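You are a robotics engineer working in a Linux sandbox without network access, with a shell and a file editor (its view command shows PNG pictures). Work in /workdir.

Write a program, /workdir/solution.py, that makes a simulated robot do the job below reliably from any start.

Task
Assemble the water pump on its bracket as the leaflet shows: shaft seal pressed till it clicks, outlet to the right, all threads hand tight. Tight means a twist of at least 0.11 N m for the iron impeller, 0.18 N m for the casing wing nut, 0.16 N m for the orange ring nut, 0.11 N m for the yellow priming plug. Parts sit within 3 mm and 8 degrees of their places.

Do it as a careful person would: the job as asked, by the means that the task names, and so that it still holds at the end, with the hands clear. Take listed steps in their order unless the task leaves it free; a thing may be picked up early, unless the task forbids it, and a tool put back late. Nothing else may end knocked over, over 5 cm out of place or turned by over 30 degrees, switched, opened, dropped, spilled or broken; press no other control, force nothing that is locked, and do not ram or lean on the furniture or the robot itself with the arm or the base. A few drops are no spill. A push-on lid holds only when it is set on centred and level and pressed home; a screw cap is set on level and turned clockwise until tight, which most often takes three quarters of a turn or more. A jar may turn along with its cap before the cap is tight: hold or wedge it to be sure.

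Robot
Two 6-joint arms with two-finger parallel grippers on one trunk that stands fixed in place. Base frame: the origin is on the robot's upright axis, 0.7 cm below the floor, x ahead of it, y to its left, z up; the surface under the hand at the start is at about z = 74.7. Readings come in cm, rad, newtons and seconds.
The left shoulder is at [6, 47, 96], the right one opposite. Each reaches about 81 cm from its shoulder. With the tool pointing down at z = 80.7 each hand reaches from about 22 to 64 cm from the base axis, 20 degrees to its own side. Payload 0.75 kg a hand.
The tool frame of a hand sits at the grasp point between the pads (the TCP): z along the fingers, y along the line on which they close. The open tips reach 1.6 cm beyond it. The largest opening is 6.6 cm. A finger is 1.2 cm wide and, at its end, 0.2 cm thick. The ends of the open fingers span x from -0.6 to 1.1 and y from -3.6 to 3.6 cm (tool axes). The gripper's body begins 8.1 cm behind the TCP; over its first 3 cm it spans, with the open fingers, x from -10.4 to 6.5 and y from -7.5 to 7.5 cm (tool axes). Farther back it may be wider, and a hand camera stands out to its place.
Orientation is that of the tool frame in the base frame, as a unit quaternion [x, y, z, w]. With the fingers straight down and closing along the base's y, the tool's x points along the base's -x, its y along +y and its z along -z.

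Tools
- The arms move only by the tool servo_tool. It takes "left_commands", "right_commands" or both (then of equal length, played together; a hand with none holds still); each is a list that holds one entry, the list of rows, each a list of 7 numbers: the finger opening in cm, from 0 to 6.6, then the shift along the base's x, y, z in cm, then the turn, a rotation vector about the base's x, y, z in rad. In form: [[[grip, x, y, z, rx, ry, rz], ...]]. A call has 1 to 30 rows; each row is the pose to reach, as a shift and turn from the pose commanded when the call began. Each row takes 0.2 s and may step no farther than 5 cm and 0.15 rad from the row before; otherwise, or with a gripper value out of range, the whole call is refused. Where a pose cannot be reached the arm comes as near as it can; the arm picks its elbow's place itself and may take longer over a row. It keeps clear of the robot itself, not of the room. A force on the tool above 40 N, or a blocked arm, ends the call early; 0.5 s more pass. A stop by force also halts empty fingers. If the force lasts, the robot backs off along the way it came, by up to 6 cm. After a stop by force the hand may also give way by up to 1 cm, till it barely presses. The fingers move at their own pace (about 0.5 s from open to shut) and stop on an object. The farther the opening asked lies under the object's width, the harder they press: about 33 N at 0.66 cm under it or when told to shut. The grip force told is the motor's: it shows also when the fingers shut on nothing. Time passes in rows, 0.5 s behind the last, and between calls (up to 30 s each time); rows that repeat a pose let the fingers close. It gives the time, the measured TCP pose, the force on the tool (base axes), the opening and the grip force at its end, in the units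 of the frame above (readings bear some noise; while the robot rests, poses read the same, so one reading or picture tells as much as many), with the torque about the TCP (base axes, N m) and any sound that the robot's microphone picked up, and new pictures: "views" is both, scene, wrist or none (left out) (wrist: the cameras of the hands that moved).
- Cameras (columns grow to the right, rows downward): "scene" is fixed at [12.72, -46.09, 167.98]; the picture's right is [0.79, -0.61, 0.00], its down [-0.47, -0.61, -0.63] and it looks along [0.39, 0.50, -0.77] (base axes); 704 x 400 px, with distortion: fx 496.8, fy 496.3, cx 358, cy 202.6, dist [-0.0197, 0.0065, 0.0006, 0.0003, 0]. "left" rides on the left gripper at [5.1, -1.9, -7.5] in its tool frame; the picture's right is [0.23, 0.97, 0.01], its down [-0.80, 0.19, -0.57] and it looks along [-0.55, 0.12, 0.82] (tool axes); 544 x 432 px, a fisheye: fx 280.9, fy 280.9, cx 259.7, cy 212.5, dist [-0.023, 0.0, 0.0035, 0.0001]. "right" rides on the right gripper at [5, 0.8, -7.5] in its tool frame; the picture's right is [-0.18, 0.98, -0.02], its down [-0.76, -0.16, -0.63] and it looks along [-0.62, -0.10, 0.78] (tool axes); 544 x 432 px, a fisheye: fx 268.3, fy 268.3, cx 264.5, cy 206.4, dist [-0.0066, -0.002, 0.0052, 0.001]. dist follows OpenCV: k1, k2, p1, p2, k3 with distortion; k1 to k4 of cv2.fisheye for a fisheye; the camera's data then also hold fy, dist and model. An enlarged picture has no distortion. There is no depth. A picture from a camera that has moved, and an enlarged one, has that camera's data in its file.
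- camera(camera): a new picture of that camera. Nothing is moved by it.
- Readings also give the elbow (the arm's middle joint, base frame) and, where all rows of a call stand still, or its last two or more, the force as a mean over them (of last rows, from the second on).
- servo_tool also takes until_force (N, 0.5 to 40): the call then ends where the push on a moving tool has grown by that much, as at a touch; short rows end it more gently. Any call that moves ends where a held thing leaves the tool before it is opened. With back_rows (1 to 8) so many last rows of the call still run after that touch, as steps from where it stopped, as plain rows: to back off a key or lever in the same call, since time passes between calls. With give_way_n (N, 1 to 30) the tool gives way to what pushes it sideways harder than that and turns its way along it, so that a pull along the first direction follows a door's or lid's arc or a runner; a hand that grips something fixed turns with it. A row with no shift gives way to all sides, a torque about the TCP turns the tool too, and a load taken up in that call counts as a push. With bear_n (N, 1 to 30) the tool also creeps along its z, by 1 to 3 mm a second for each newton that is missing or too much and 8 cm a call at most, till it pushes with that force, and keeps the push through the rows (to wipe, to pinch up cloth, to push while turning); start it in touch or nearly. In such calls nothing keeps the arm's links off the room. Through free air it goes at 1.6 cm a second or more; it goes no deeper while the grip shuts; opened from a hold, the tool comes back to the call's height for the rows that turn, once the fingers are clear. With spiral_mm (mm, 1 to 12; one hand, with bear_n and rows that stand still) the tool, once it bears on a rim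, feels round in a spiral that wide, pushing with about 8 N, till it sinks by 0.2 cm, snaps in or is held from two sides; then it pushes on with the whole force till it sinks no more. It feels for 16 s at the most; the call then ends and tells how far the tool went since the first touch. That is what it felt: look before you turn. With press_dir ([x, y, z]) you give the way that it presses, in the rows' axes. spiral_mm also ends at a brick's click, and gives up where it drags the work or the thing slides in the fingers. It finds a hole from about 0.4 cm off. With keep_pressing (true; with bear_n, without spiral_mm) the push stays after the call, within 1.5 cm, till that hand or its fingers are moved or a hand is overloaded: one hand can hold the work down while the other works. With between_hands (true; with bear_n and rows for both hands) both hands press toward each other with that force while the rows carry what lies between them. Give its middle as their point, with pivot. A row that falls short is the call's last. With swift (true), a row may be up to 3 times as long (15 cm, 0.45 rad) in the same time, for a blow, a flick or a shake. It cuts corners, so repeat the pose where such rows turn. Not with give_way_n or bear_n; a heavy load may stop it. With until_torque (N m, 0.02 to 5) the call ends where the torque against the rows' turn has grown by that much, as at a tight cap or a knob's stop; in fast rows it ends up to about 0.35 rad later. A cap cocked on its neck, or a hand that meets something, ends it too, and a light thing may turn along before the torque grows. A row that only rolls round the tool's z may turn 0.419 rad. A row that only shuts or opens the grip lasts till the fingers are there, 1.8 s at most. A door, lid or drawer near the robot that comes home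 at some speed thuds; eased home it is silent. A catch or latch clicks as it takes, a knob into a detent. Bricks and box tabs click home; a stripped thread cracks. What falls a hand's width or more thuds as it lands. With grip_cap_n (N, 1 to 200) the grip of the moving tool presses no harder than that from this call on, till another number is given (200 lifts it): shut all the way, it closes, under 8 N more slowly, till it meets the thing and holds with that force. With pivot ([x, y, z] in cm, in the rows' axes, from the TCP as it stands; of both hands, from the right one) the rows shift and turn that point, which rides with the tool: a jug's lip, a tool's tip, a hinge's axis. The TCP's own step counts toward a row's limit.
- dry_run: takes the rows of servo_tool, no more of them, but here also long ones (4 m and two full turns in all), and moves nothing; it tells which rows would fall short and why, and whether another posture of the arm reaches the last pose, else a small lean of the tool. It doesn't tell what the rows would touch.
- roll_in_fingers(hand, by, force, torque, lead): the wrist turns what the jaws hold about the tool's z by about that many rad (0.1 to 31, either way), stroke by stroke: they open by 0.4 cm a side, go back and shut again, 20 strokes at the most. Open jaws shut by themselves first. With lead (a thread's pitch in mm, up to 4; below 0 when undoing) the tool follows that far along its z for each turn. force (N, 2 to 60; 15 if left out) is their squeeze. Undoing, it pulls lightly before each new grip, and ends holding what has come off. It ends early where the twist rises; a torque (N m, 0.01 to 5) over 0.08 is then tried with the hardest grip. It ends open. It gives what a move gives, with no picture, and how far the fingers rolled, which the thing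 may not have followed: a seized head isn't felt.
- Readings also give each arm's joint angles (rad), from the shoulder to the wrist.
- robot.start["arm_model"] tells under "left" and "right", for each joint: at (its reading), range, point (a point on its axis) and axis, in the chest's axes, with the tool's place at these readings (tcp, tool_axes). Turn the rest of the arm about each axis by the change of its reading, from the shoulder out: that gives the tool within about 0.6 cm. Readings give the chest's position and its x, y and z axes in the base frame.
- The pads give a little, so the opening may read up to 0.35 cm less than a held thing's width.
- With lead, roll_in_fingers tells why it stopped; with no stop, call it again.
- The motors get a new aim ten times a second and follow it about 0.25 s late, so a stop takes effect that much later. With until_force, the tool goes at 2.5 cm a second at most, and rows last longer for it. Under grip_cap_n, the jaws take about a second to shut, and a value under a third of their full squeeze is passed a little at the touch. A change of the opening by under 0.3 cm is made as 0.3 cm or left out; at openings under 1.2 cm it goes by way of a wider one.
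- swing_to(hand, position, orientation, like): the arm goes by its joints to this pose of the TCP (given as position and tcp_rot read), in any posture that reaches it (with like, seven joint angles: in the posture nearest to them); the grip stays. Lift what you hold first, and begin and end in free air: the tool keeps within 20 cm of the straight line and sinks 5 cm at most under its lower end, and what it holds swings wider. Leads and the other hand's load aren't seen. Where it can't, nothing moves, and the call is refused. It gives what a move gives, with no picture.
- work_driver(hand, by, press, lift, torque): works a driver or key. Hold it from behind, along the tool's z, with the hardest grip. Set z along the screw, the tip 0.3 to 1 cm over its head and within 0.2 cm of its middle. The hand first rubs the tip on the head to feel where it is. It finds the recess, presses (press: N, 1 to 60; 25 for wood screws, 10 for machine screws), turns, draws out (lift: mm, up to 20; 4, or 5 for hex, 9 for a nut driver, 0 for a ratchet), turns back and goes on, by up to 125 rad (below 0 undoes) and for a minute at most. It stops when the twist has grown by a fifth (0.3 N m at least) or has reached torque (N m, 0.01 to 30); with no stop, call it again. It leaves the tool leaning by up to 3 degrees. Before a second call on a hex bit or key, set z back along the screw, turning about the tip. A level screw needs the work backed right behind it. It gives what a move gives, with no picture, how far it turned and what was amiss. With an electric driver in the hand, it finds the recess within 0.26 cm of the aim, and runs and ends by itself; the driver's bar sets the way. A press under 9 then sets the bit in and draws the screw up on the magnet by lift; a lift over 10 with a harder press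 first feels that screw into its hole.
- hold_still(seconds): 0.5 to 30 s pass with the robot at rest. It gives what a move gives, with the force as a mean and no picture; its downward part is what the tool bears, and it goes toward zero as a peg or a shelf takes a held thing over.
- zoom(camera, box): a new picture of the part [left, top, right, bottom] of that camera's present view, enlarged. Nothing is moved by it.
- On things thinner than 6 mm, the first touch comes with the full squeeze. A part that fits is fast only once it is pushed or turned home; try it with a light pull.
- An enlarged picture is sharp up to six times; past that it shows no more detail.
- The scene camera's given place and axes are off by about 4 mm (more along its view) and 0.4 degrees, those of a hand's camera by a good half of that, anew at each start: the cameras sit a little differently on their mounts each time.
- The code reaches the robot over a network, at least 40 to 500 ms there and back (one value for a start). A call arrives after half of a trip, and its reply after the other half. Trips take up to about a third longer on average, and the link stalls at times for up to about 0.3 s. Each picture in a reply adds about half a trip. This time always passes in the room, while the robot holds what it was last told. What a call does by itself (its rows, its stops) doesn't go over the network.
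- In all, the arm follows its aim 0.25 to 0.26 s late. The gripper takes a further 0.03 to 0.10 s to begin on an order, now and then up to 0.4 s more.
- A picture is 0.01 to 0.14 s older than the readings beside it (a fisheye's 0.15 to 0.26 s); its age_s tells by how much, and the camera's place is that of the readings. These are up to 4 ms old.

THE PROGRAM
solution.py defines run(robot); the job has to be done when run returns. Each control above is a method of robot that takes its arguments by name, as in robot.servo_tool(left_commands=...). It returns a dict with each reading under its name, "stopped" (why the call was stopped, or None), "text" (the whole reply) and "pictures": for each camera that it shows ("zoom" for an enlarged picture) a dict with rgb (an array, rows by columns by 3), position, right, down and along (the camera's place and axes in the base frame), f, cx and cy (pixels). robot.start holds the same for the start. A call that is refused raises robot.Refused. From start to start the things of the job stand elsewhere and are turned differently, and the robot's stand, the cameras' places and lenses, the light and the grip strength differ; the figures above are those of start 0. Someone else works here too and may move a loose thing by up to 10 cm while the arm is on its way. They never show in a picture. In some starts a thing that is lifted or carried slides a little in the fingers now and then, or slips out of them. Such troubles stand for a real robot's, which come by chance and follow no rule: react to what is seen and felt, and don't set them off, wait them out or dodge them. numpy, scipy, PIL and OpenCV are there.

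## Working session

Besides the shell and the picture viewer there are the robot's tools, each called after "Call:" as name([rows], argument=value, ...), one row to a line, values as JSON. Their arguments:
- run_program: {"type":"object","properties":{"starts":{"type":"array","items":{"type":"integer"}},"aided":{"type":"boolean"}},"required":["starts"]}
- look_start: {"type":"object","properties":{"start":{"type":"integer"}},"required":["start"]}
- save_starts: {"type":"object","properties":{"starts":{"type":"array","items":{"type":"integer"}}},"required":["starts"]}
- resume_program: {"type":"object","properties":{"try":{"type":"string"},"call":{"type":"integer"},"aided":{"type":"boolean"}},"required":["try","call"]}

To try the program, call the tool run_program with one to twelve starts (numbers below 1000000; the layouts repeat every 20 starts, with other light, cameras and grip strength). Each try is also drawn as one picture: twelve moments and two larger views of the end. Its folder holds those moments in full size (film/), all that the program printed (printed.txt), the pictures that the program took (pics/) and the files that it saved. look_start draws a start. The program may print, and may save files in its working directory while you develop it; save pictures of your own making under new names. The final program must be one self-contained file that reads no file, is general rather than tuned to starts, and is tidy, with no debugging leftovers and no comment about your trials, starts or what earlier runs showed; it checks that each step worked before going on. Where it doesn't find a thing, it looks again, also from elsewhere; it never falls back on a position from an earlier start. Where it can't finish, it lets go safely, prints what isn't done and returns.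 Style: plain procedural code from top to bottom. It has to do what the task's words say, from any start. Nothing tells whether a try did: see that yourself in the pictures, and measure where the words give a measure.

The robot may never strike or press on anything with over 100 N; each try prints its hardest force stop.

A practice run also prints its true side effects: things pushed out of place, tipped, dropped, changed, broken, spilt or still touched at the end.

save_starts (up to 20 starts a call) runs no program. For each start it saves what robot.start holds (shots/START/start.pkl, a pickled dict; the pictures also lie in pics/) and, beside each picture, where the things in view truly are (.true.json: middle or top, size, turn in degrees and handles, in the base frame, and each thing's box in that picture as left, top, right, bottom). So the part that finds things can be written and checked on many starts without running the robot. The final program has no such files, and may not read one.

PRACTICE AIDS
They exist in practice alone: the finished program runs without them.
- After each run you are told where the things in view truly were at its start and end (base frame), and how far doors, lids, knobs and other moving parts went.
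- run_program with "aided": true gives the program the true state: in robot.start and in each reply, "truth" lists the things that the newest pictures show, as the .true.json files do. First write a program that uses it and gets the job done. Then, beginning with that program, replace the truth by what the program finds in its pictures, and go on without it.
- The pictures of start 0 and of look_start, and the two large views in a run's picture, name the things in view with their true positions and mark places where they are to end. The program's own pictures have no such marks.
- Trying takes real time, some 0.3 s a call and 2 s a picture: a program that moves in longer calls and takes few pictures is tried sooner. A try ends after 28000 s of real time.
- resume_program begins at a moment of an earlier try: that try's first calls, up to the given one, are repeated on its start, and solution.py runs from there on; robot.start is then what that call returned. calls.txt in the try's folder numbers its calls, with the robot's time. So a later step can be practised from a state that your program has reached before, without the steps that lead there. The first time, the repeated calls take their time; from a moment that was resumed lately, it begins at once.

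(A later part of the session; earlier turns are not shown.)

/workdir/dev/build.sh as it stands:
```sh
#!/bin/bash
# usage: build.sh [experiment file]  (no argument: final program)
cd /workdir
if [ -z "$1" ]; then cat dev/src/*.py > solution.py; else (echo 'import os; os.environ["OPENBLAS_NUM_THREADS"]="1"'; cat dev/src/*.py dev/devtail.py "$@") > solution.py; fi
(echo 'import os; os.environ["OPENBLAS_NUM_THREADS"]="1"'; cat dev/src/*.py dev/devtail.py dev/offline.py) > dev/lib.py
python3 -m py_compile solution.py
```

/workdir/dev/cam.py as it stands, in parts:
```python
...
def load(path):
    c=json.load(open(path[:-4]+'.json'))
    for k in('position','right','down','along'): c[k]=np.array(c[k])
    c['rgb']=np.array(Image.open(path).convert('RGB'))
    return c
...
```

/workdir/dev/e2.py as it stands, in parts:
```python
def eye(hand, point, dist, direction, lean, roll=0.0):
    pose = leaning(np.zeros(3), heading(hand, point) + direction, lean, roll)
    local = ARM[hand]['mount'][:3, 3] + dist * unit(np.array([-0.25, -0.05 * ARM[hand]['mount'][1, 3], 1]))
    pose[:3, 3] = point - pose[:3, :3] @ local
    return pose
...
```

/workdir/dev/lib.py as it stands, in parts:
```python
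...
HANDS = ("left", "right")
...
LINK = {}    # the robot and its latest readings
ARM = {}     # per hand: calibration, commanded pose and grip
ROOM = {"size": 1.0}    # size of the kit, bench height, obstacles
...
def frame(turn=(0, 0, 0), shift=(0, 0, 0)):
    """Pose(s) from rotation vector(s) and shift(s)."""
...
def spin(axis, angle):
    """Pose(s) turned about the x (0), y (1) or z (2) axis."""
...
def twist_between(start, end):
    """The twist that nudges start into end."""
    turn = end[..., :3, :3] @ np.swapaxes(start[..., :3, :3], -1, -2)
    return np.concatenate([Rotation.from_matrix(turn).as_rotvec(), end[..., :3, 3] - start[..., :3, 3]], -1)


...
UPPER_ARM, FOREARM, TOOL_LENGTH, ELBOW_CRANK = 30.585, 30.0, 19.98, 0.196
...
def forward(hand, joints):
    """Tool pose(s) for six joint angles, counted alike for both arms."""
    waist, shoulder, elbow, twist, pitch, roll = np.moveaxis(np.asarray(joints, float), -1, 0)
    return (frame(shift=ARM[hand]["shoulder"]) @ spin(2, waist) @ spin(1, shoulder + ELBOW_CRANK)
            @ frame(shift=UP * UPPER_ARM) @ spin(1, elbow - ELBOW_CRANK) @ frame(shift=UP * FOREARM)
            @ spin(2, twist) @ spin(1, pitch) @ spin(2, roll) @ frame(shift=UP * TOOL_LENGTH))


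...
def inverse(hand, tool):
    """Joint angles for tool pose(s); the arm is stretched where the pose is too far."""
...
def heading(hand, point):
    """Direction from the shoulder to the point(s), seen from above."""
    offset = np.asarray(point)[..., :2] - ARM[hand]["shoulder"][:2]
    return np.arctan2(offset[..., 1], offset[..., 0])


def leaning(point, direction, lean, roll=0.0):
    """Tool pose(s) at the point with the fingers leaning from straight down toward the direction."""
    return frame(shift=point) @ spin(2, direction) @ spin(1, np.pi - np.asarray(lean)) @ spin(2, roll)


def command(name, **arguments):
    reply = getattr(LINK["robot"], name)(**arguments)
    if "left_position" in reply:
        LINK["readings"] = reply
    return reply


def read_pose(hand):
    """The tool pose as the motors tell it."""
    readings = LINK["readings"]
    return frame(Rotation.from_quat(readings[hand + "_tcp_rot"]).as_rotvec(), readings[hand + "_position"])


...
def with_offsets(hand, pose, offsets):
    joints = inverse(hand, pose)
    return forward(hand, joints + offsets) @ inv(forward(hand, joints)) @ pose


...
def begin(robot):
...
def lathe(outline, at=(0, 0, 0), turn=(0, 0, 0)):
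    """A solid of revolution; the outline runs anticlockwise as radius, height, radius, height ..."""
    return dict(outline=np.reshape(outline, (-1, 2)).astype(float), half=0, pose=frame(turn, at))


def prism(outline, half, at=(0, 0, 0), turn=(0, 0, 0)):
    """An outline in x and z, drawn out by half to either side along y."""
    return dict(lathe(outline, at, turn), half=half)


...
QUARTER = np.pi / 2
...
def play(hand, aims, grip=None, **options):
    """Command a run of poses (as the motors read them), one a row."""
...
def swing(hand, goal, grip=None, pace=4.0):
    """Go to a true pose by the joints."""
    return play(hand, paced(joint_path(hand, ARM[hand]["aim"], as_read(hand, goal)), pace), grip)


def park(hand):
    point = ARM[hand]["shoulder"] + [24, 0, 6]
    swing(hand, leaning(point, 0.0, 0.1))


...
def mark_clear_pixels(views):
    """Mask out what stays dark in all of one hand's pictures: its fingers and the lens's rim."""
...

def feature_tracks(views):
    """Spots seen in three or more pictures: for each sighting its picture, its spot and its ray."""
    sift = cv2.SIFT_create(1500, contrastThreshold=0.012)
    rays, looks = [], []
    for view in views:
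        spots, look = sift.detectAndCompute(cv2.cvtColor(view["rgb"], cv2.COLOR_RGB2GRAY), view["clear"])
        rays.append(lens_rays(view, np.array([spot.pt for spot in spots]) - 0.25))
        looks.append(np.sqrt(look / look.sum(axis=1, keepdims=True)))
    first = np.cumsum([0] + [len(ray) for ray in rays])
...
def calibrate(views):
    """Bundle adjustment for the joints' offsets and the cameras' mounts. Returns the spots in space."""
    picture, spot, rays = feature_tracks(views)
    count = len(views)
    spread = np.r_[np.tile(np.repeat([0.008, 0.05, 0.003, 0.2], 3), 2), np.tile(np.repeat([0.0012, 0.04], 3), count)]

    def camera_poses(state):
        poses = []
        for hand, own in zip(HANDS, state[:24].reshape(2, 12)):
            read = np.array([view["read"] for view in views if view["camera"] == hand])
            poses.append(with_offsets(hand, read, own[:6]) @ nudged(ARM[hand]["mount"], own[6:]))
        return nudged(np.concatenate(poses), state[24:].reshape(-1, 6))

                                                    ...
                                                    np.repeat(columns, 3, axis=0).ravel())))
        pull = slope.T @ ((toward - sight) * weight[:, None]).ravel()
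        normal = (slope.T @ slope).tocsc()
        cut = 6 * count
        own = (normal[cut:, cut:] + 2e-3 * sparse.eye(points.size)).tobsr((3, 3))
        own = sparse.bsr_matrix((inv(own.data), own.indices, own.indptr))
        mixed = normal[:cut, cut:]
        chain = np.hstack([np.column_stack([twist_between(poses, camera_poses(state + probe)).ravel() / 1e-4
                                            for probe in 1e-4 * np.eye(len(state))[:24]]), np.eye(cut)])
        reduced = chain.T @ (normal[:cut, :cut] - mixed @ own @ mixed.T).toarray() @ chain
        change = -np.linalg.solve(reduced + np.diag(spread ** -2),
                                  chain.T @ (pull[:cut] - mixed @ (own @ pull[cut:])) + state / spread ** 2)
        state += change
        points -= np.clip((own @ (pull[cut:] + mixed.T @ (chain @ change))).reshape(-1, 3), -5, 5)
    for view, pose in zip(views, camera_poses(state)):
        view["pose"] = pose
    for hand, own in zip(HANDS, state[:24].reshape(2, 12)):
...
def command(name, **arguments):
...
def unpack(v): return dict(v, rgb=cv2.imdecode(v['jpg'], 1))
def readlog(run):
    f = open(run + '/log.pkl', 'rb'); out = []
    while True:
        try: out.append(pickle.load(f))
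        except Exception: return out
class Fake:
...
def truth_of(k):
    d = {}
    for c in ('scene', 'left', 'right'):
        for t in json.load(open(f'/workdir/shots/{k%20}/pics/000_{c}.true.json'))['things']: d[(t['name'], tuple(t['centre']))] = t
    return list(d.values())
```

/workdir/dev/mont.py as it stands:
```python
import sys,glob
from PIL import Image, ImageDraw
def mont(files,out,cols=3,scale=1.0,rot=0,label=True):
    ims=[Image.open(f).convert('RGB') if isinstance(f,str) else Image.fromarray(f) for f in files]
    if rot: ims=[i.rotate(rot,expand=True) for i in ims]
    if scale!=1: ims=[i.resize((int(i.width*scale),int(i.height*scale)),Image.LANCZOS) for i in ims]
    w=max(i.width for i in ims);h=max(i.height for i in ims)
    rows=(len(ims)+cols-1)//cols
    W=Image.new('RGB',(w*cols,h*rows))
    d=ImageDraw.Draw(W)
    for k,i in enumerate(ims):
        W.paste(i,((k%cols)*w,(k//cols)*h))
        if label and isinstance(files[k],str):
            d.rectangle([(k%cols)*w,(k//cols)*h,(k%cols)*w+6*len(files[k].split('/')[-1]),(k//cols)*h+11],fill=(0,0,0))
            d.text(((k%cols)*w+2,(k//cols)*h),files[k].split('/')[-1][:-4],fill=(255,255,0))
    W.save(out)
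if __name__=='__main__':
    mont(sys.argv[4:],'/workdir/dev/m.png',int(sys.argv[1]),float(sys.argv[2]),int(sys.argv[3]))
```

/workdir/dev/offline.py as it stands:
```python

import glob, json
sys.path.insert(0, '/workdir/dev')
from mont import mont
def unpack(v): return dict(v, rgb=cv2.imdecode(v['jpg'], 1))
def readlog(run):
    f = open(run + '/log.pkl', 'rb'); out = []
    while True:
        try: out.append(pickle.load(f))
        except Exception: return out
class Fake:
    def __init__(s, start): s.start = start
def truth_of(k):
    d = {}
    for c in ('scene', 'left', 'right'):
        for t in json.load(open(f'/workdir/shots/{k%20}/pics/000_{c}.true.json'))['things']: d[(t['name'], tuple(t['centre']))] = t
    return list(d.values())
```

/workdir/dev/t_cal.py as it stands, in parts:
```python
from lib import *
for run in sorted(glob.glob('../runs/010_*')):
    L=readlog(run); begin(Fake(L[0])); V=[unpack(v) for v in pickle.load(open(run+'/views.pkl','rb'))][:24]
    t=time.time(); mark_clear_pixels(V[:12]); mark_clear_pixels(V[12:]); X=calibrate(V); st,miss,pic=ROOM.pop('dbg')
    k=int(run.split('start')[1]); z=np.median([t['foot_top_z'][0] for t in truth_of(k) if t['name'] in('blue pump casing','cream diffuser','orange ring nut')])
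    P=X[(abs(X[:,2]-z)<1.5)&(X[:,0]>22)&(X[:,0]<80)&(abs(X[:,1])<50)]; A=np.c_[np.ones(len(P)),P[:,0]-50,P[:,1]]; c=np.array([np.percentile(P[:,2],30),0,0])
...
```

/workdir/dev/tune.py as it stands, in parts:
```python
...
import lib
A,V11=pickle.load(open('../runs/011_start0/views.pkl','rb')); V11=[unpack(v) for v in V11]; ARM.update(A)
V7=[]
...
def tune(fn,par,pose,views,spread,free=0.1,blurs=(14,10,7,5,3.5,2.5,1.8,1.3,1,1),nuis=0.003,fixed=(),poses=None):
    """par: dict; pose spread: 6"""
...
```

View /workdir/dev/m.png

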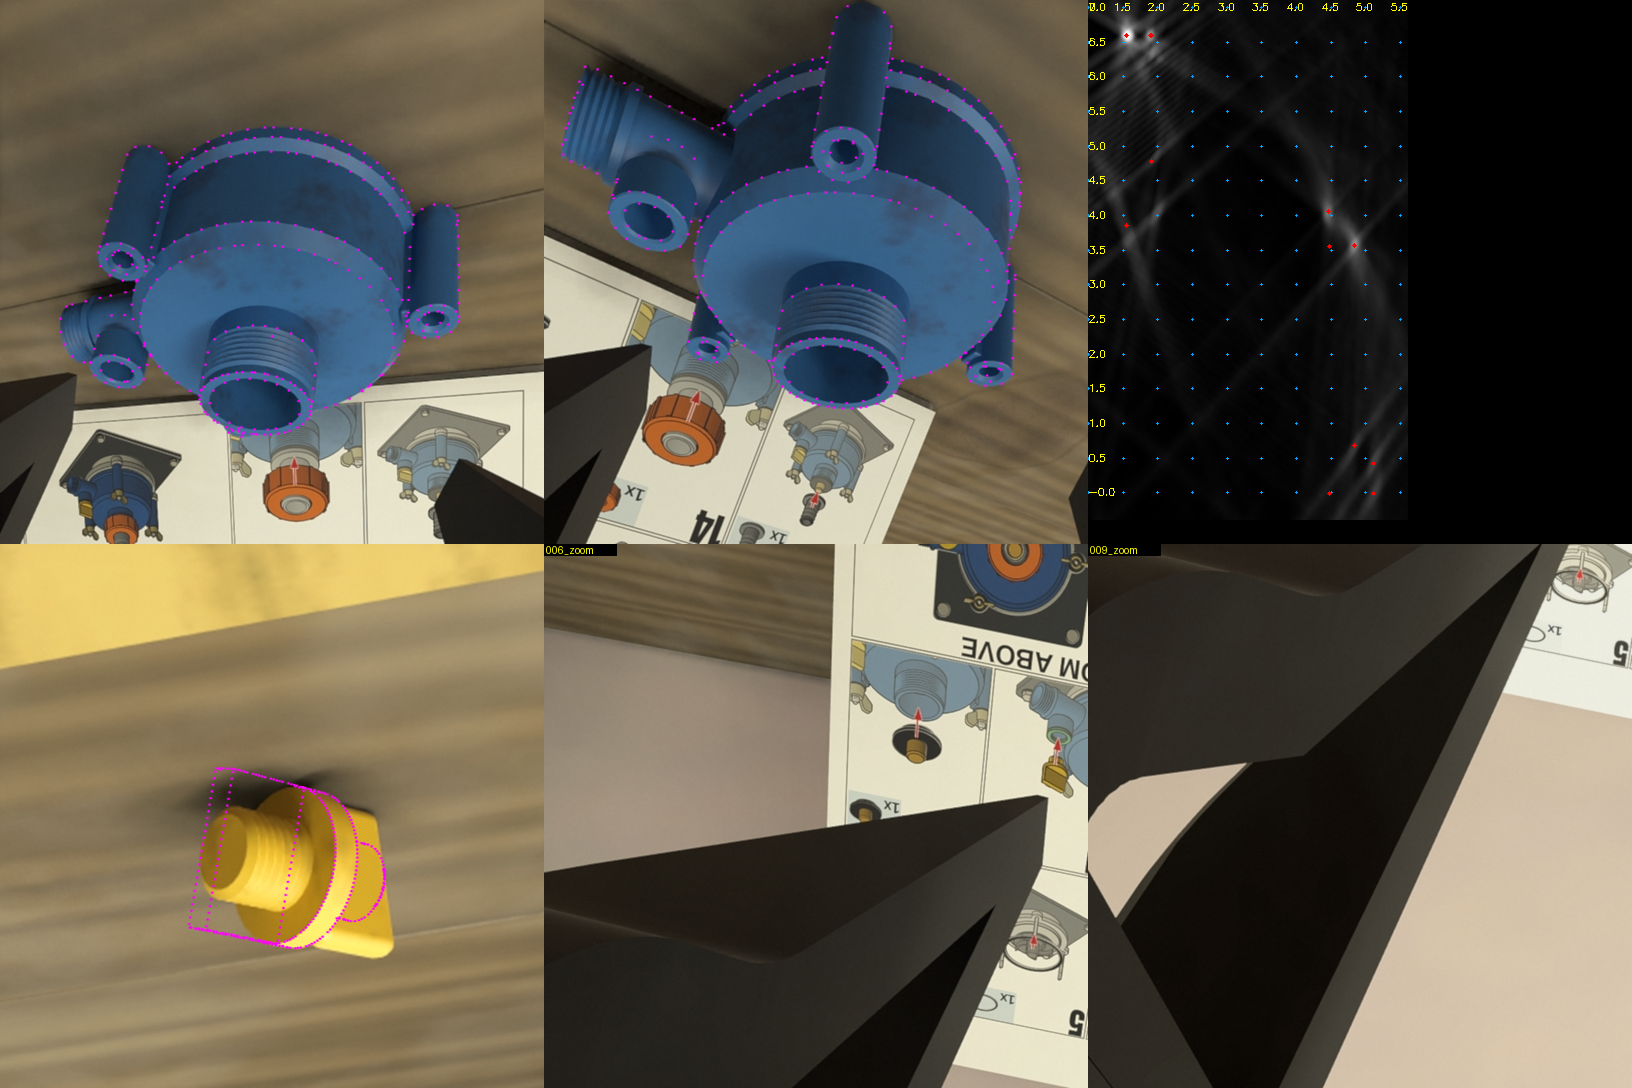

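```bash
cd /workdir/dev; cat > t_p4.py <<'EOF'
from tune import *
ROOM['size']=.982
def plug(rt,L,R,_t,W,H,_b,_c):
    return [lathe([0,0,rt-_c,0,rt,_c,rt,L,R,L,R,L+_t,0,L+_t]),prism([-W,L+_t,W,L+_t,W,H,-W,H],_b)]
par=dict(rt=.66,L=1.1,R=1.12,_t=.35,W=1.1,H=2.85,_b=.25,_c=.12); out=[]
P=frame(shift=(75.2,-20.7,76.0))@spin(2,np.radians(-30))@spin(1,-QUARTER)@spin(0,np.pi)@frame(shift=(0,0,-1.4))
P=frame(shift=(75.3,-20.9,76.0))@spin(2,np.radians(52))@spin(1,QUARTER)@frame(shift=(0,0,-1.4))
ims,P=tune(plug,par,P,[V7[53],V7[39]],[.1]*3+[.3]*2+[.1],1e-4,(30,20,14,10,7,5,3))
ims,P=tune(plug,par,P,tune.views,[.2]*3+[.2]*3,.05,(5,3,3,2.5,1.8,1.8,1.3,1,1),fixed=('H',)); out+=ims
mont(out,'m.png',2,.8)
EOF
python3 t_p4.py
cat > t_cal2.py <<'EOF'
from lib import *
import lib,inspect
src=inspect.getsource(calibrate)
NX=12
def torques(q):
    hu=np.sin(q[...,1]+ELBOW_CRANK); f=q[...,1]+q[...,2]; hf=np.sin(f)
    ht=np.sin(f)*np.cos(q[...,4])+np.cos(f)*np.sin(q[...,4])*np.cos(q[...,3])
    tp=np.cos(f)*np.sin(q[...,4])+np.sin(f)*np.cos(q[...,4])*np.cos(q[...,3]); tt=-np.sin(f)*np.sin(q[...,4])*np.sin(q[...,3])
    return np.stack([0*hu,.59*hu+.34*hf+.083*ht,hf+.24*ht,tt,tp,0*hu],-1)
def wo(hand,read,off,x):
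    q=inverse(hand,read); base=inv(forward(hand,q))@read
    keep=lib.UPPER_ARM,lib.FOREARM; lib.UPPER_ARM+=x[4]; lib.FOREARM+=x[5]
    T=forward(hand,q+off+torques(q)*np.r_[0,x[:4],0])@base; lib.UPPER_ARM,lib.FOREARM=keep
    s=1 if hand=='left' else -1
    sh=frame(shift=ARM[hand]['shoulder'])
    return sh@frame(s*x[9:12]/2,s*x[6:9]/2)@inv(sh)@T
lib.wo=wo
src=src.replace("np.tile(np.repeat([0.0012, 0.04], 3), count)]","XS,np.tile(np.repeat([0.0012, 0.04], 3), count)]").replace("with_offsets(hand, read, own[:6])","wo(hand,read,own[:6],state[24:36])").replace("state[24:].re","state[36:].re").replace("np.eye(len(state))[:24]","np.eye(len(state))[:36]").replace("feature_tracks(views)","FT")
exec(src,lib.__dict__)
for run in sorted(glob.glob('../runs/010_*')):
    L=readlog(run); V=[unpack(v) for v in pickle.load(open(run+'/views.pkl','rb'))][:24]
    if not os.path.exists(run+'/ft.pkl'):
        mark_clear_pixels(V[:12]); mark_clear_pixels(V[12:]); pickle.dump(feature_tracks(V),open(run+'/ft.pkl','wb'))
    lib.FT=pickle.load(open(run+'/ft.pkl','rb'))
    for XS in ([.02]*4+[1e-6]*8,[.02]*4+[.2]*2+[.3]*3+[.005]*3):
        lib.XS=XS; begin(Fake(L[0])); X=lib.calibrate(V); st,miss,pic=ROOM.pop('dbg')
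        k=int(run.split('start')[1]); z=np.median([t['foot_top_z'][0] for t in truth_of(k) if t['name'] in('blue pump casing','cream diffuser','orange ring nut')])
        P=X[(abs(X[:,2]-z)<1.5)&(X[:,0]>22)&(X[:,0]<80)&(abs(X[:,1])<50)]; A=np.c_[np.ones(len(P)),P[:,0]-50,P[:,1]]; c=np.array([np.percentile(P[:,2],20),0,0])
        for s in(.2,.15,.1,.1,.1): w=1/(1+((P[:,2]-A@c)/s)**2); c=np.linalg.lstsq(A*w[:,None],P[:,2]*w,rcond=None)[0]
        print(k,'z',(c[0]-z).round(2),c[1:]*1000,'sag',st[24:28]*1000,st[28:33],st[33:36]*1000,st[36:].reshape(-1,6).std(0)[[0,3]]*[1000,10])
EOF
time python3 t_cal2.py
```

```text
rt=0.660, L=1.100, R=1.120, _t=0.350, W=1.100, H=2.850, _b=0.250, _c=0.120 | at [ 74.33 -22.23  75.97] yaw -36.7 tilt 89.7 sup 0.08 nuis 0.0027
rt=0.656, L=1.082, R=1.127, _t=0.404, W=1.089, H=2.850, _b=0.253, _c=0.121 | at [ 74.39 -22.23  75.95] yaw -32.8 tilt 89.2 sup 0.60 nuis 0.0003
0 z 0.3 [2.28 0.84] sag [ 2.1  -2.01 -1.14  0.38] [-0. -0. -0.  0.  0.] [0. 0. 0.] [0.88 0.12]
0 z 0.29 [ 2.51 -0.69] sag [ 2.07 -1.53 -1.25  0.2 ] [-0.02  0.01 -0.07 -0.   -0.03] [0.79 6.61 1.61] [0.54 0.1 ]
101 z 0.54 [5.01 1.09] sag [-0.45 -4.24 -1.73 -2.52] [-0. -0.  0.  0.  0.] [-0.  0.  0.] [0.97 0.19]
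101 z 0.41 [5.32 0.45] sag [-0.94 -5.47 -1.1  -1.63] [-0.04 -0.03  0.3   0.05  0.26] [-2.49  7.89  2.53] [0.58 0.16]
102 z 0.35 [ 1.17 -1.97] sag [ 1.15 -0.68 -2.07 -4.46] [-0. -0. -0.  0. -0.] [-0.  0.  0.] [0.69 0.16]
102 z 0.31 [ 1.27 -2.95] sag [ 0.31 -1.51 -1.9  -4.09] [-0.01 -0.05 -0.37  0.03 -0.12] [-1.44  2.96  0.24] [0.56 0.15]
103 z 0.2 [ 1.86 -1.3 ] sag [-0.17 -5.75 -0.21  1.15] [ 0.  0. -0. -0. -0.] [ 0.  0. -0.] [0.64 0.13]
103 z 0.3 [ 1.99 -2.17] sag [ 0.65 -4.98 -0.45  0.85] [-0.03 -0.01 -0.18 -0.2  -0.02] [ 1.17  4.3  -0.04] [0.53 0.12]
106 z -0.07 [0.35 1.88] sag [-0.57 -2.86 -0.29  0.2 ] [ 0.  0.  0. -0.  0.] [ 0.  0. -0.] [0.87 0.19]
106 z 0.1 [0.09 2.02] sag [ 0.19 -1.24 -0.79 -1.01] [ 0.08  0.05  0.23 -0.14  0.31] [ 3.78  7.84 -2.84] [0.5 0.1]
108 z 0.37 [ 0.24 -2.39] sag [ 1.18 -1.89 -1.8  -3.27] [-0. -0.  0.  0. -0.] [-0. -0.  0.] [0.79 0.14]
108 z 0.35 [-0.68 -1.39] sag [ 0.71 -2.6  -1.55 -3.02] [-0.02 -0.05  0.05 -0.02 -0.14] [-2.35 -6.66  1.03] [0.66 0.14]
111 z 0.57 [9.16 1.9 ] sag [ 0.12 -5.63 -0.57  0.24] [ 0.  0. -0. -0. -0.] [-0.  0. -0.] [0.48 0.15]
111 z 0.51 [1.82 1.66] sag [ 1.48 -4.93 -0.63 -0.18] [ 0.04  0.06 -0.08 -0.01 -0.35] [-1.17  0.81 -0.41] [0.5  0.15]
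113 z 0.25 [-0.82 -2.27] sag [ 0.5   1.51 -2.58 -3.35] [-0. -0. -0.  0. -0.] [0. 0. 0.] [1.05 0.18]
113 z 0.25 [-0.36 -3.72] sag [-0.16  1.26 -2.26 -2.97] [-0.06 -0.08 -0.06 -0.12 -0.26] [1.06 7.69 0.71] [0.64 0.16]
115 z -0.11 [-0.79 -1.68] sag [-1.39 -5.48  0.25 -0.14] [ 0.  0. -0. -0. -0.] [ 0. -0. -0.] [0.65 0.16]
115 z -0.01 [ 0.48 -1.42] sag [-0.19 -4.34 -0.17 -0.73] [ 0.03  0.07 -0.04 -0.06 -0.29] [ 3.2  -2.36 -1.4 ] [0.62 0.14]
116 z 0.4 [6.42 2.17] sag [ 0.55  0.55 -0.95 -1.82] [-0. -0.  0.  0.  0.] [-0.  0.  0.] [0.72 0.11]
116 z 0.34 [6.04 0.83] sag [-1.2  -0.92 -0.77 -1.59] [-0.02 -0.1   0.14  0.05  0.08] [-2.65  6.28  2.9 ] [0.51 0.08]
118 z 0.46 [8.45 0.17] sag [ 1.22  1.73 -1.38 -3.34] [-0. -0. -0.  0. -0.] [-0. -0.  0.] [0.61 0.11]
118 z 0.52 [ 9.23 -5.12] sag [-0.83 -0.42 -1.06 -2.41] [-0.05 -0.11 -0.11  0.   -0.03] [-1.68 -4.98  1.61] [0.45 0.08]
119 z -0.17 [-3.83 -0.73] sag [ 0.48 -1.83  0.59 -1.57] [ 0.  0. -0. -0. -0.] [ 0.  0. -0.] [0.74 0.15]
119 z 0.01 [-1.95 -1.61] sag [ 1.35 -0.36 -0.03 -2.47] [ 0.02  0.03 -0.25 -0.19 -0.19] [ 4.44  5.25 -1.78] [0.48 0.13]
real	2m11.600s
user	2m8.424s
sys	0m1.560s
```

View /workdir/dev/m.png

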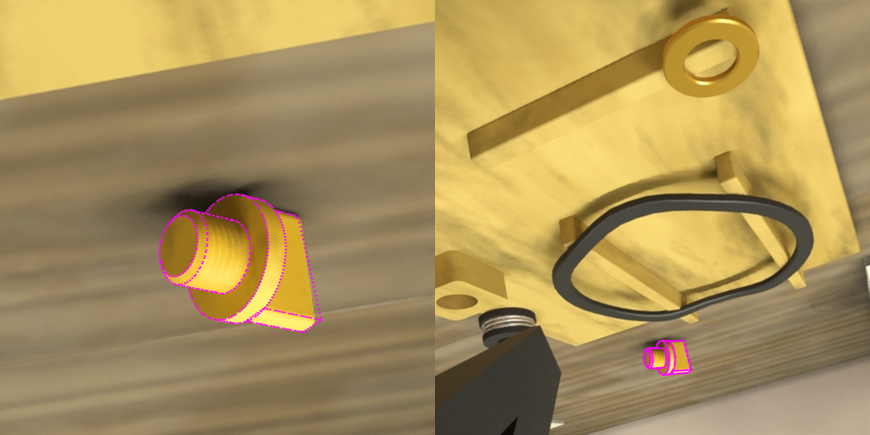

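```bash
cd /workdir/dev; cat > e3.py <<'EOF'
def experiment(robot):
    begin(robot)
    rng = np.random.default_rng(int(abs(robot.start['left_position'][0]) * 100))
    out = []
    park('left')
    for hand, P, lean in (('right', [50, -5, 90], 0.45), ('left', [40, 20, 88], 0.2)):
        P = np.array(P, float)
        swing(hand, leaning(P, heading(hand, P), lean))
        q0 = inverse(hand, ARM[hand]['aim']); qa = q0.copy(); sg = np.ones(6)
        for i in range(110):
            sg = np.where(rng.random(6) < 0.15, -sg, sg); sg = np.where(abs(qa - q0) > 0.035, -np.sign(qa - q0), sg)
            step = sg * rng.random(6) * np.array([5, 12, 8, 8, 8, 8]) * 1e-3 * (rng.random(6) < 0.8)
            n = (1, 2, 4)[i * 3 // 110]
            play(hand, forward(hand, qa + step * np.arange(1, n + 1)[:, None] / n)); qa = qa + step
            out.append((hand, n, qa, inverse(hand, read_pose(hand)), LINK['readings'][hand + '_contact_force'], LINK['readings'][hand + '_moment']))
            if i % 10 == 0:
                command('hold_still', seconds=1.0); out.append((hand, 0, qa, inverse(hand, read_pose(hand)), LINK['readings'][hand + '_contact_force'], LINK['readings'][hand + '_moment']))
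        park(hand)
    pickle.dump(out, open('servo.pkl', 'wb'))
EOF
./build.sh dev/e3.py
```

```text
(no output)
```

Call:
run_program(starts=[0,1,2])

```text
start 0: the program ran to its end; ended at 288 s after 247 calls; force stops 0; side effects: none; picture: runs/012_start0/film.png
truly, at the start (base frame, cm): brass shim middle [49.9, -13.3, 76.5], turned -85.0 degrees; cream diffuser middle [32.5, 10.5, 77.1], turned -14.0 degrees; red neck ring middle [24.3, 22.1, 75.0]; large casing gasket middle [59.7, -16.6, 76.6], turned -84.0 degrees; blue pump casing middle [57.8, 22.4, 78.0], turned -81.0 degrees; check valve middle [66.8, -36.0, 75.8], turned 68.0 degrees; grey hose tail middle [55.2, 40.3, 76.9], turned -66.0 degrees; green plug washer middle [46.4, -20.4, 75.8], turned -61.0 degrees; shaft seal middle [61.8, -25.5, 76.2], turned 6.0 degrees; iron impeller middle [42.5, 22.3, 76.0], turned -14.0 degrees; casing wing nut middle [36.0, -6.1, 75.4], turned 39.0 degrees; casing wing nut middle [38.0, -1.1, 75.4], turned 82.0 degrees; casing wing nut middle [37.4, -15.2, 75.4], turned 139.0 degrees; orange ring nut middle [39.5, 36.5, 75.7], turned 112.0 degrees; yellow priming plug middle [73.9, -21.5, 75.8], turned -130.0 degrees; yellow tee spanner middle [54.2, -37.1, 79.9], turned 8.0 degrees
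truly, at the end (base frame, cm): brass shim middle [49.9, -13.3, 76.5], turned -85.0 degrees; cream diffuser middle [32.5, 10.5, 77.1], turned -14.0 degrees; red neck ring middle [24.3, 22.1, 75.0]; large casing gasket middle [59.7, -16.6, 76.6], turned -84.0 degrees; blue pump casing middle [57.8, 22.4, 78.0], turned -81.0 degrees; check valve middle [66.8, -36.0, 75.8], turned 68.0 degrees; grey hose tail middle [55.2, 40.3, 76.9], turned -66.0 degrees; green plug washer middle [46.4, -20.4, 75.8], turned -61.0 degrees; shaft seal middle [61.8, -25.5, 76.2], turned 6.0 degrees; iron impeller middle [42.5, 22.3, 76.0], turned -14.0 degrees; casing wing nut middle [36.0, -6.1, 75.4], turned 39.0 degrees; casing wing nut middle [38.0, -1.1, 75.4], turned 82.0 degrees; casing wing nut middle [37.4, -15.2, 75.4], turned 139.0 degrees; orange ring nut middle [39.5, 36.5, 75.7], turned 112.0 degrees; yellow priming plug middle [73.9, -21.5, 75.8], turned -130.0 degrees; rubber grommet middle [39.0, 59.5, 76.5], turned -108.0 degrees
real 134 cpu 1 pics 0

start 1: the program ran to its end; ended at 291 s after 247 calls; force stops 0; side effects: none; picture: runs/012_start1/film.png
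truly, at the start (base frame, cm): brass shim middle [49.8, -7.7, 74.9], turned -104.0 degrees; cream diffuser middle [63.1, 4.4, 76.3], turned 68.0 degrees; red neck ring middle [37.4, 43.7, 74.1]; large casing gasket middle [57.9, -12.2, 75.7], turned -92.0 degrees; blue pump casing middle [40.5, 30.1, 77.2], turned -32.0 degrees; check valve middle [70.8, -23.0, 74.9], turned 115.0 degrees; grey hose tail middle [61.9, 46.5, 76.0], turned -78.0 degrees; green plug washer middle [44.4, -13.3, 74.9], turned -91.0 degrees; shaft seal middle [37.4, -25.0, 74.4], turned 33.0 degrees; iron impeller middle [33.3, 15.9, 75.1], turned 90.0 degrees; casing wing nut middle [31.6, 3.4, 74.6], turned -93.0 degrees; casing wing nut middle [53.9, 1.0, 75.1], turned -48.0 degrees; casing wing nut middle [54.4, -27.1, 74.6], turned -163.0 degrees; orange ring nut middle [64.9, 27.5, 74.9], turned 127.0 degrees; yellow priming plug middle [34.4, -17.1, 74.9], turned -62.0 degrees; yellow tee spanner middle [46.2, -31.1, 79.2], turned -6.0 degrees
truly, at the end (base frame, cm): brass shim middle [49.8, -7.7, 74.9], turned -104.0 degrees; cream diffuser middle [63.1, 4.4, 76.3], turned 68.0 degrees; red neck ring middle [37.4, 43.7, 74.1]; large casing gasket middle [57.9, -12.2, 75.7], turned -92.0 degrees; blue pump casing middle [40.5, 30.1, 77.2], turned -32.0 degrees; check valve middle [70.8, -23.0, 74.9], turned 115.0 degrees; grey hose tail middle [61.9, 46.5, 76.0], turned -78.0 degrees; green plug washer middle [44.4, -13.3, 74.9], turned -91.0 degrees; shaft seal middle [37.4, -25.0, 74.4], turned 33.0 degrees; iron impeller middle [33.3, 15.9, 75.1], turned 90.0 degrees; casing wing nut middle [31.6, 3.4, 74.6], turned -93.0 degrees; casing wing nut middle [53.9, 1.0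, 75.1], turned -48.0 degrees; casing wing nut middle [54.4, -27.1, 74.6], turned -163.0 degrees; orange ring nut middle [64.9, 27.5, 74.9], turned 127.0 degrees; yellow priming plug middle [34.4, -17.1, 74.9], turned -62.0 degrees; dowel sleeve middle [32.0, -44.5, 74.6], turned -64.0 degrees
real 132 cpu 1 pics 0

start 2: the program ran to its end; ended at 290 s after 247 calls; force stops 0; side effects: none; picture: runs/012_start2/film.png
truly, at the start (base frame, cm): brass shim middle [49.1, -24.9, 75.4], turned -90.0 degrees; cream diffuser middle [37.1, -5.7, 76.0], turned -147.0 degrees; red neck ring middle [45.8, 14.6, 73.8]; large casing gasket middle [58.7, -28.6, 75.5], turned -96.0 degrees; blue pump casing middle [62.1, 6.1, 76.9], turned -91.0 degrees; check valve middle [34.2, -24.5, 74.6], turned 8.0 degrees; grey hose tail middle [50.2, 4.7, 75.7], turned 58.0 degrees; green plug washer middle [43.5, -27.5, 74.6], turned -59.0 degrees; shaft seal middle [72.3, -39.0, 74.1], turned 171.0 degrees; iron impeller middle [67.4, 19.2, 74.8], turned -81.0 degrees; casing wing nut middle [37.1, 5.8, 74.3], turned -21.0 degrees; casing wing nut middle [29.5, -40.9, 74.3], turned -7.0 degrees; casing wing nut middle [43.7, -15.8, 74.4], turned 75.0 degrees; orange ring nut middle [45.6, 36.9, 74.6], turned 33.0 degrees; yellow priming plug middle [63.8, -18.3, 74.6], turned 150.0 degrees; yellow tee spanner middle [47.4, -47.7, 78.7], turned -6.0 degrees
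truly, at the end (base frame, cm): brass shim middle [49.1, -24.9, 75.4], turned -90.0 degrees; cream diffuser middle [37.1, -5.7, 76.0], turned -147.0 degrees; red neck ring middle [45.8, 14.6, 73.8]; large casing gasket middle [58.7, -28.6, 75.5], turned -96.0 degrees; blue pump casing middle [62.1, 6.1, 76.9], turned -91.0 degrees; check valve middle [34.2, -24.5, 74.6], turned 8.0 degrees; grey hose tail middle [50.2, 4.7, 75.7], turned 58.0 degrees; green plug washer middle [43.5, -27.5, 74.6], turned -59.0 degrees; shaft seal middle [72.3, -39.0, 74.1], turned 171.0 degrees; iron impeller middle [67.4, 19.2, 74.8], turned -81.0 degrees; casing wing nut middle [37.1, 5.8, 74.3], turned -21.0 degrees; casing wing nut middle [29.5, -40.9, 74.3], turned -7.0 degrees; casing wing nut middle [43.7, -15.8, 74.4], turned 75.0 degrees; orange ring nut middle [45.6, 36.9, 74.6], turned 33.0 degrees; yellow priming plug middle [63.8, -18.3, 74.6], turned 150.0 degrees; yellow tee spanner middle [47.4, -47.7, 78.7], turned -6.0 degrees
real 131 cpu 1 pics 0
```

```bash
cd /workdir/dev; cat > t_servo.py <<'EOF'
from lib import *
ims=[]
for k in (0,1):
    D=pickle.load(open(f'../runs/012_start{k}/servo.pkl','rb'))
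    for h in (['right','left'] if k==0 else ['right']):
        d=[x for x in D if x[0]==h]; qa=np.array([x[2] for x in d]); q=np.array([x[3] for x in d]); n=np.array([x[1] for x in d])
        print(k,h,'creep',abs(np.diff(q,axis=0))[n[1:]==0].mean(0)*1e3,'band',np.diff(np.percentile(qa-q,[8,92],axis=0),axis=0)[0]*500)
        im=np.full((6*160,620,3),255,np.uint8)
        for j in range(6):
            o=np.mean(np.percentile(qa[:,j]-q[:,j],[8,92])); c=qa[:,j].mean()
            for y,col in ((qa[:,j]-c,(0,0,255)),(q[:,j]+o-c,(255,0,0))):
                cv2.polylines(im,[np.c_[np.arange(len(y))*5,j*160+80-y*2000].astype(np.int32)],False,col,1,cv2.LINE_AA)
        ims.append(im)
mont(ims,'m.png',3)
d=[x for x in pickle.load(open(f'../runs/012_start0/servo.pkl','rb')) if x[0]=='right']
print(np.c_[[x[2][1]*1e3 for x in d],[x[3][1]*1e3 for x in d],[x[4][2] for x in d]][40:75].T.round(0))
EOF
python3 t_servo.py
```

```text
0 right creep [0.24 0.2  0.46 0.27 0.63 0.61] band [ 3.05 18.29  7.88  5.19  6.38  5.53]
0 left creep [0.22 0.12 0.24 0.59 0.26 0.5 ] band [ 3.23 13.09  6.82  5.    6.03  5.2 ]
1 right creep [0.12 0.35 1.04 0.87 1.62 0.63] band [ 4.05 14.47  8.77  6.46  5.42  5.87]
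[[629. 632. 633. 640. 647. 647. 653. 663. 670. 670. 678. 683. 693. 687. 681. 679. 679. 676. 667. 658. 652. 652. 652. 652. 648. 654. 648. 648. 639. 630. 626. 626. 628.
  629. 634.]
 [655. 653. 654. 652. 653. 654. 653. 657. 664. 666. 672. 680. 688. 687. 688. 689. 688. 687. 688. 687. 685. 681. 681. 678. 676. 677. 678. 678. 668. 660. 660. 656. 653.
  652. 651.]
 [ -6.  -5.  -2.  -1.  -1.  -2.   1.   5.   4.   4.   4.   2.   2.   2.  -2.   0.  -1.  -2.  -4.  -5.  -6.  -5.  -6.  -4.  -4.  -4.  -6.  -5.  -5.  -3.  -6.  -3.  -2.
   -3.  -1.]]
```

View /workdir/dev/m.png

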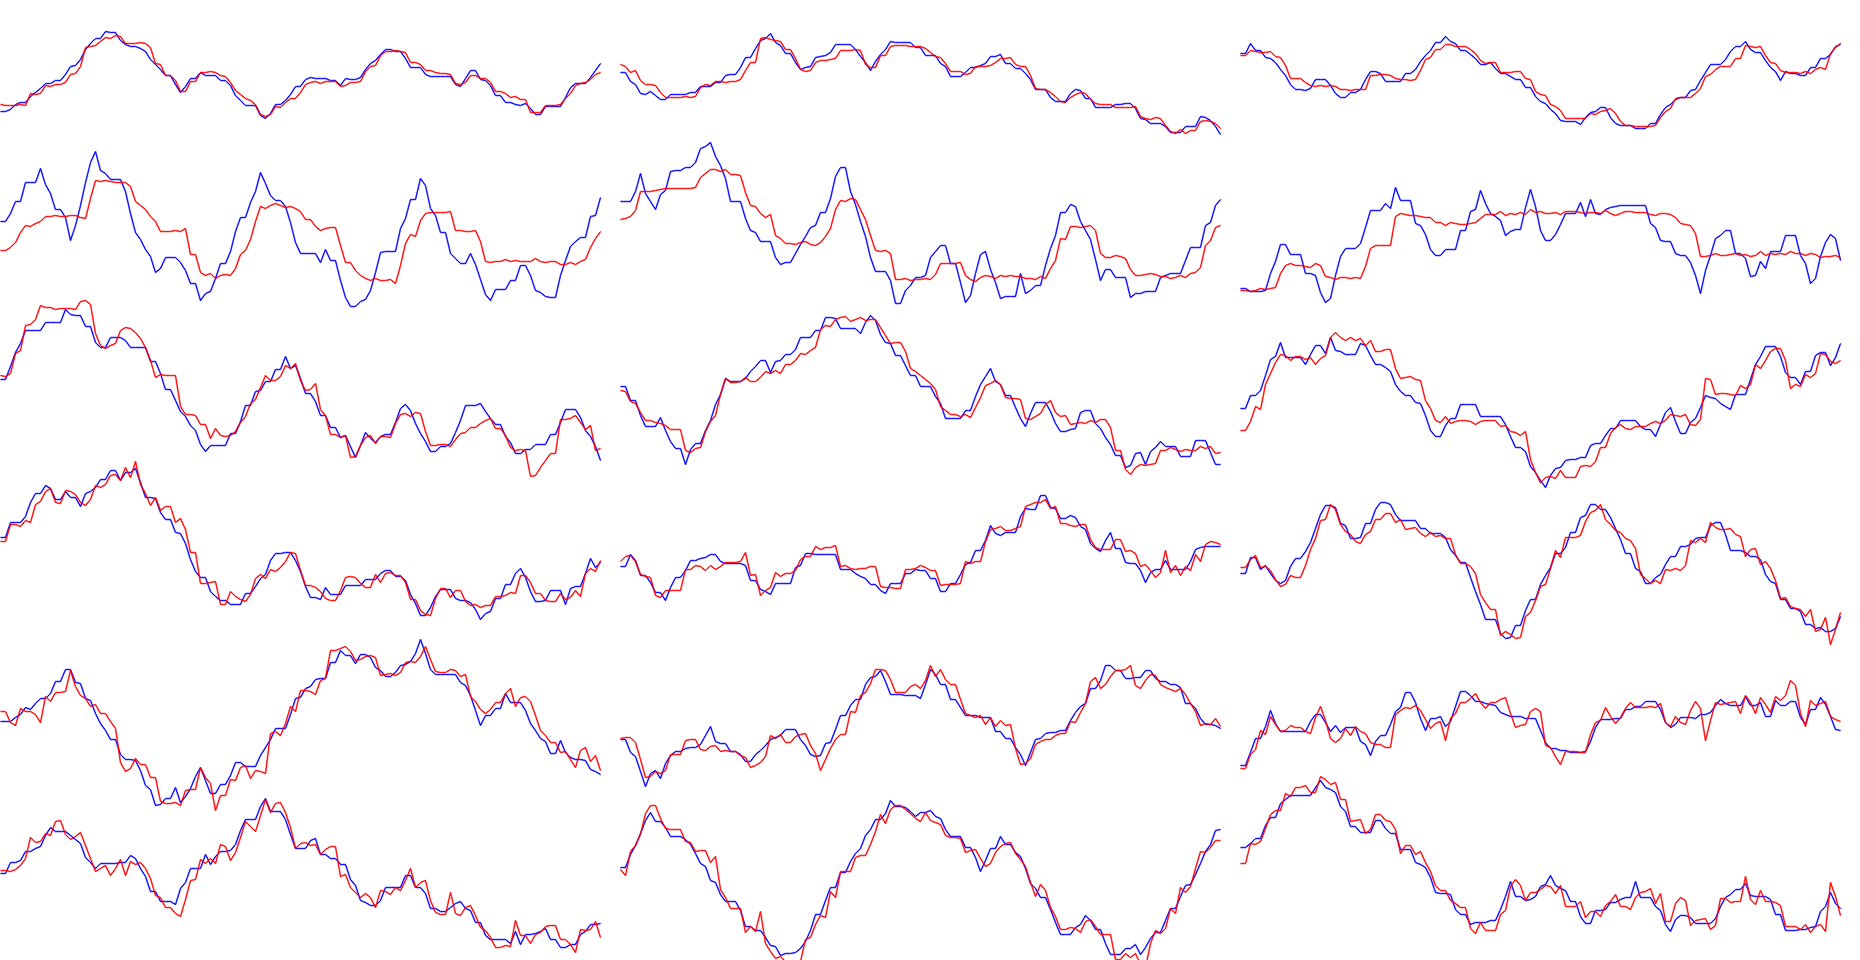

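```bash
cd /workdir/dev; cat > t_servo2.py <<'EOF'
from lib import *
def jac(h,q): return twist_between(forward(h,q),forward(h,q+1e-5*np.eye(6))).T/1e-5
for k in (0,1,2):
    L=readlog(f'../runs/012_start{k}'); begin(Fake(L[0]))
    D=pickle.load(open(f'../runs/012_start{k}/servo.pkl','rb'))
    for h in HANDS:
        d=[x for x in D if x[0]==h]; qa=np.array([x[2] for x in d]); q=np.array([x[3] for x in d]); n=np.array([x[1] for x in d])
        tau=np.array([-jac(h,x[3]).T@np.r_[x[5],np.array(x[4])/100] for x in d]); e=(qa-q)*1e3; dq=np.diff(q,axis=0,prepend=q[:1])*1e3
        print(k,h,'q',q[0])
        for j in range(6):
            c=np.polyfit(e[:,j],tau[:,j],1); up=dq[:,j]>3; dn=dq[:,j]<-3
            print('  ',j,'K %.0f'%(c[0]*1e3),'res %.2f'%np.std(tau[:,j]-np.polyval(c,e[:,j])),'stillnoise %.2f'%np.std(np.diff(tau[:,j])[n[1:]==0]),'e up %.1f+-%.1f dn %.1f+-%.1f'%(e[up,j].mean(),e[up,j].std(),e[dn,j].mean(),e[dn,j].std()),'tau up %.2f+-%.2f dn %.2f+-%.2f'%(tau[up,j].mean(),tau[up,j].std(),tau[dn,j].mean(),tau[dn,j].std()))
print(L[20][3]['text'])
EOF
python3 t_servo2.py
```

```text
0 left q [-0.66  0.27  1.85 -0.02  0.83  0.03]
   0 K 49 res 0.21 stillnoise 0.17 e up -6.6+-2.0 dn -10.4+-2.0 tau up 0.14+-0.23 dn -0.09+-0.21
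   1 K 79 res 0.79 stillnoise 0.27 e up 13.1+-2.6 dn -10.8+-2.2 tau up 0.25+-0.86 dn -1.51+-0.65
   2 K 276 res 1.36 stillnoise 0.34 e up -2.5+-2.9 dn -8.8+-2.8 tau up 1.62+-1.01 dn -2.13+-0.71
   3 K 1 res 0.10 stillnoise 0.08 e up 22.9+-2.6 dn 25.2+-2.9 tau up 0.06+-0.09 dn -0.03+-0.08
   4 K 112 res 0.96 stillnoise 0.14 e up -8.7+-3.7 dn -8.6+-3.9 tau up 0.07+-1.05 dn 0.04+-0.98
   5 K 0 res 0.04 stillnoise 0.03 e up -26.1+-4.4 dn -25.3+-3.5 tau up -0.02+-0.04 dn 0.03+-0.04
0 right q [ 0.76  0.67  1.18  0.03  0.87 -0.02]
   0 K 38 res 0.33 stillnoise 0.30 e up 7.7+-1.4 dn 5.8+-1.2 tau up 0.08+-0.30 dn 0.02+-0.34
   1 K 86 res 1.09 stillnoise 0.37 e up 4.6+-2.6 dn -28.8+-2.0 tau up 0.71+-1.29 dn -1.93+-1.04
   2 K 128 res 1.94 stillnoise 0.30 e up -0.8+-5.7 dn -1.2+-4.5 tau up 1.79+-1.68 dn -1.90+-1.33
   3 K 3 res 0.10 stillnoise 0.05 e up -25.3+-2.8 dn -25.1+-3.3 tau up 0.05+-0.09 dn -0.06+-0.08
   4 K 44 res 1.38 stillnoise 0.13 e up -8.5+-3.2 dn -7.4+-5.1 tau up -0.36+-1.11 dn 0.72+-1.64
   5 K 3 res 0.05 stillnoise 0.02 e up 20.6+-4.0 dn 22.0+-3.9 tau up -0.00+-0.06 dn 0.02+-0.05
1 left q [-0.66  0.26  1.87 -0.02  0.83  0.01]
   0 K 18 res 0.22 stillnoise 0.23 e up -6.2+-1.1 dn -8.9+-1.1 tau up 0.09+-0.15 dn -0.01+-0.14
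   1 K 56 res 0.68 stillnoise 0.19 e up 12.0+-3.7 dn -9.3+-2.4 tau up 0.11+-0.66 dn -0.85+-0.52
   2 K 256 res 1.29 stillnoise 0.15 e up -4.5+-2.6 dn -9.4+-2.5 tau up 2.04+-0.89 dn -1.70+-0.92
   3 K 5 res 0.09 stillnoise 0.08 e up 20.8+-2.3 dn 20.8+-2.1 tau up 0.02+-0.08 dn -0.06+-0.08
   4 K 33 res 1.05 stillnoise 0.10 e up -5.9+-3.4 dn -6.7+-3.7 tau up -0.03+-1.07 dn -0.13+-1.20
   5 K 0 res 0.04 stillnoise 0.03 e up -20.0+-3.3 dn -20.3+-4.0 tau up -0.01+-0.04 dn 0.02+-0.04
1 right q [ 0.76  0.67  1.17  0.03  0.86 -0.03]
   0 K 30 res 0.29 stillnoise 0.26 e up 9.0+-1.9 dn 3.9+-1.3 tau up 0.15+-0.40 dn -0.17+-0.22
   1 K 62 res 1.19 stillnoise 0.64 e up 6.8+-3.2 dn -26.3+-3.1 tau up -0.05+-1.57 dn -1.73+-1.10
   2 K 198 res 1.92 stillnoise 0.98 e up -2.0+-4.5 dn -6.6+-5.7 tau up 2.38+-1.21 dn -1.31+-2.31
   3 K 11 res 0.10 stillnoise 0.06 e up -25.7+-3.8 dn -27.1+-4.2 tau up 0.06+-0.09 dn -0.06+-0.11
   4 K 76 res 1.44 stillnoise 0.52 e up -7.7+-3.4 dn -4.7+-4.2 tau up 0.17+-1.48 dn 1.21+-1.39
   5 K -1 res 0.05 stillnoise 0.03 e up 20.8+-3.8 dn 24.0+-3.8 tau up -0.01+-0.05 dn 0.00+-0.04
2 left q [-0.66  0.26  1.86 -0.02  0.83  0.02]
   0 K 31 res 0.22 stillnoise 0.26 e up -9.2+-1.2 dn -12.5+-1.2 tau up 0.11+-0.15 dn -0.12+-0.20
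   1 K 79 res 0.86 stillnoise 0.40 e up 18.1+-1.8 dn -6.2+-1.6 tau up 0.14+-0.83 dn -1.16+-0.77
   2 K 310 res 1.19 stillnoise 0.54 e up 2.8+-2.4 dn -6.9+-3.6 tau up 2.39+-0.91 dn -2.30+-1.15
   3 K 3 res 0.10 stillnoise 0.10 e up 25.6+-2.7 dn 26.9+-1.7 tau up 0.07+-0.07 dn -0.06+-0.06
   4 K -20 res 1.17 stillnoise 0.17 e up -15.5+-2.6 dn -18.2+-2.2 tau up -0.18+-1.09 dn 0.48+-1.24
   5 K 3 res 0.05 stillnoise 0.02 e up -28.1+-3.9 dn -27.2+-3.6 tau up -0.02+-0.04 dn 0.02+-0.04
2 right q [ 0.76  0.66  1.2   0.03  0.85 -0.02]
   0 K 35 res 0.32 stillnoise 0.41 e up 6.7+-0.9 dn 2.2+-1.3 tau up 0.08+-0.33 dn -0.19+-0.32
   1 K 74 res 1.02 stillnoise 0.48 e up 6.5+-1.7 dn -27.8+-2.9 tau up 0.67+-1.10 dn -1.77+-1.40
   2 K 249 res 1.63 stillnoise 0.57 e up -8.2+-4.5 dn -12.6+-3.3 tau up 1.56+-1.77 dn -1.15+-1.80
   3 K -4 res 0.09 stillnoise 0.12 e up -21.0+-3.0 dn -18.6+-3.5 tau up 0.01+-0.10 dn -0.08+-0.09
   4 K 7 res 1.39 stillnoise 0.31 e up -2.5+-3.7 dn -1.6+-3.7 tau up 0.06+-1.27 dn 0.97+-1.31
   5 K 4 res 0.05 stillnoise 0.04 e up 17.1+-4.4 dn 18.4+-2.1 tau up 0.01+-0.05 dn 0.01+-0.04
t: 22.4
left_position: [30.0, 46.92, 102.75]
left_tcp_rot: [0.0, 0.999, -0.009, 0.047]
left_contact_force: [6.8, -0.2, 3.8]
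left_moment: [0.13, 0.26, -0.02]
left_finger_gap: 6.59
left_gripper_force: 0.0
left_joint angles: [-0.012, -0.452, 0.0, 2.121, 0.019, 1.379, -0.014]
left_elbow: [-1.71, 46.89, 125.6]
right_position: [47.97, -4.18, 89.38]
right_tcp_rot: [-0.379, 0.901, 0.08, 0.193]
right_contact_force: [4.3, 3.7, -2.9]
right_moment: [0.1, 0.02, -0.02]
right_finger_gap: 6.59
right_gripper_force: 0.0
right_joint angles: [0.796, 0.658, 0.0, 1.201, 0.0, 0.866, -0.002]
right_elbow: [22.13, -30.5, 116.1]
right joints allow a turn about the tool's z of: [2.967, -2.967]
chest position: [-0.01, -0.01, 95.99]
chest axes: [[1.0, 0.0, 0.0], [0.0, 1.0, 0.0], [0.0, 0.0, 1.0]]
```

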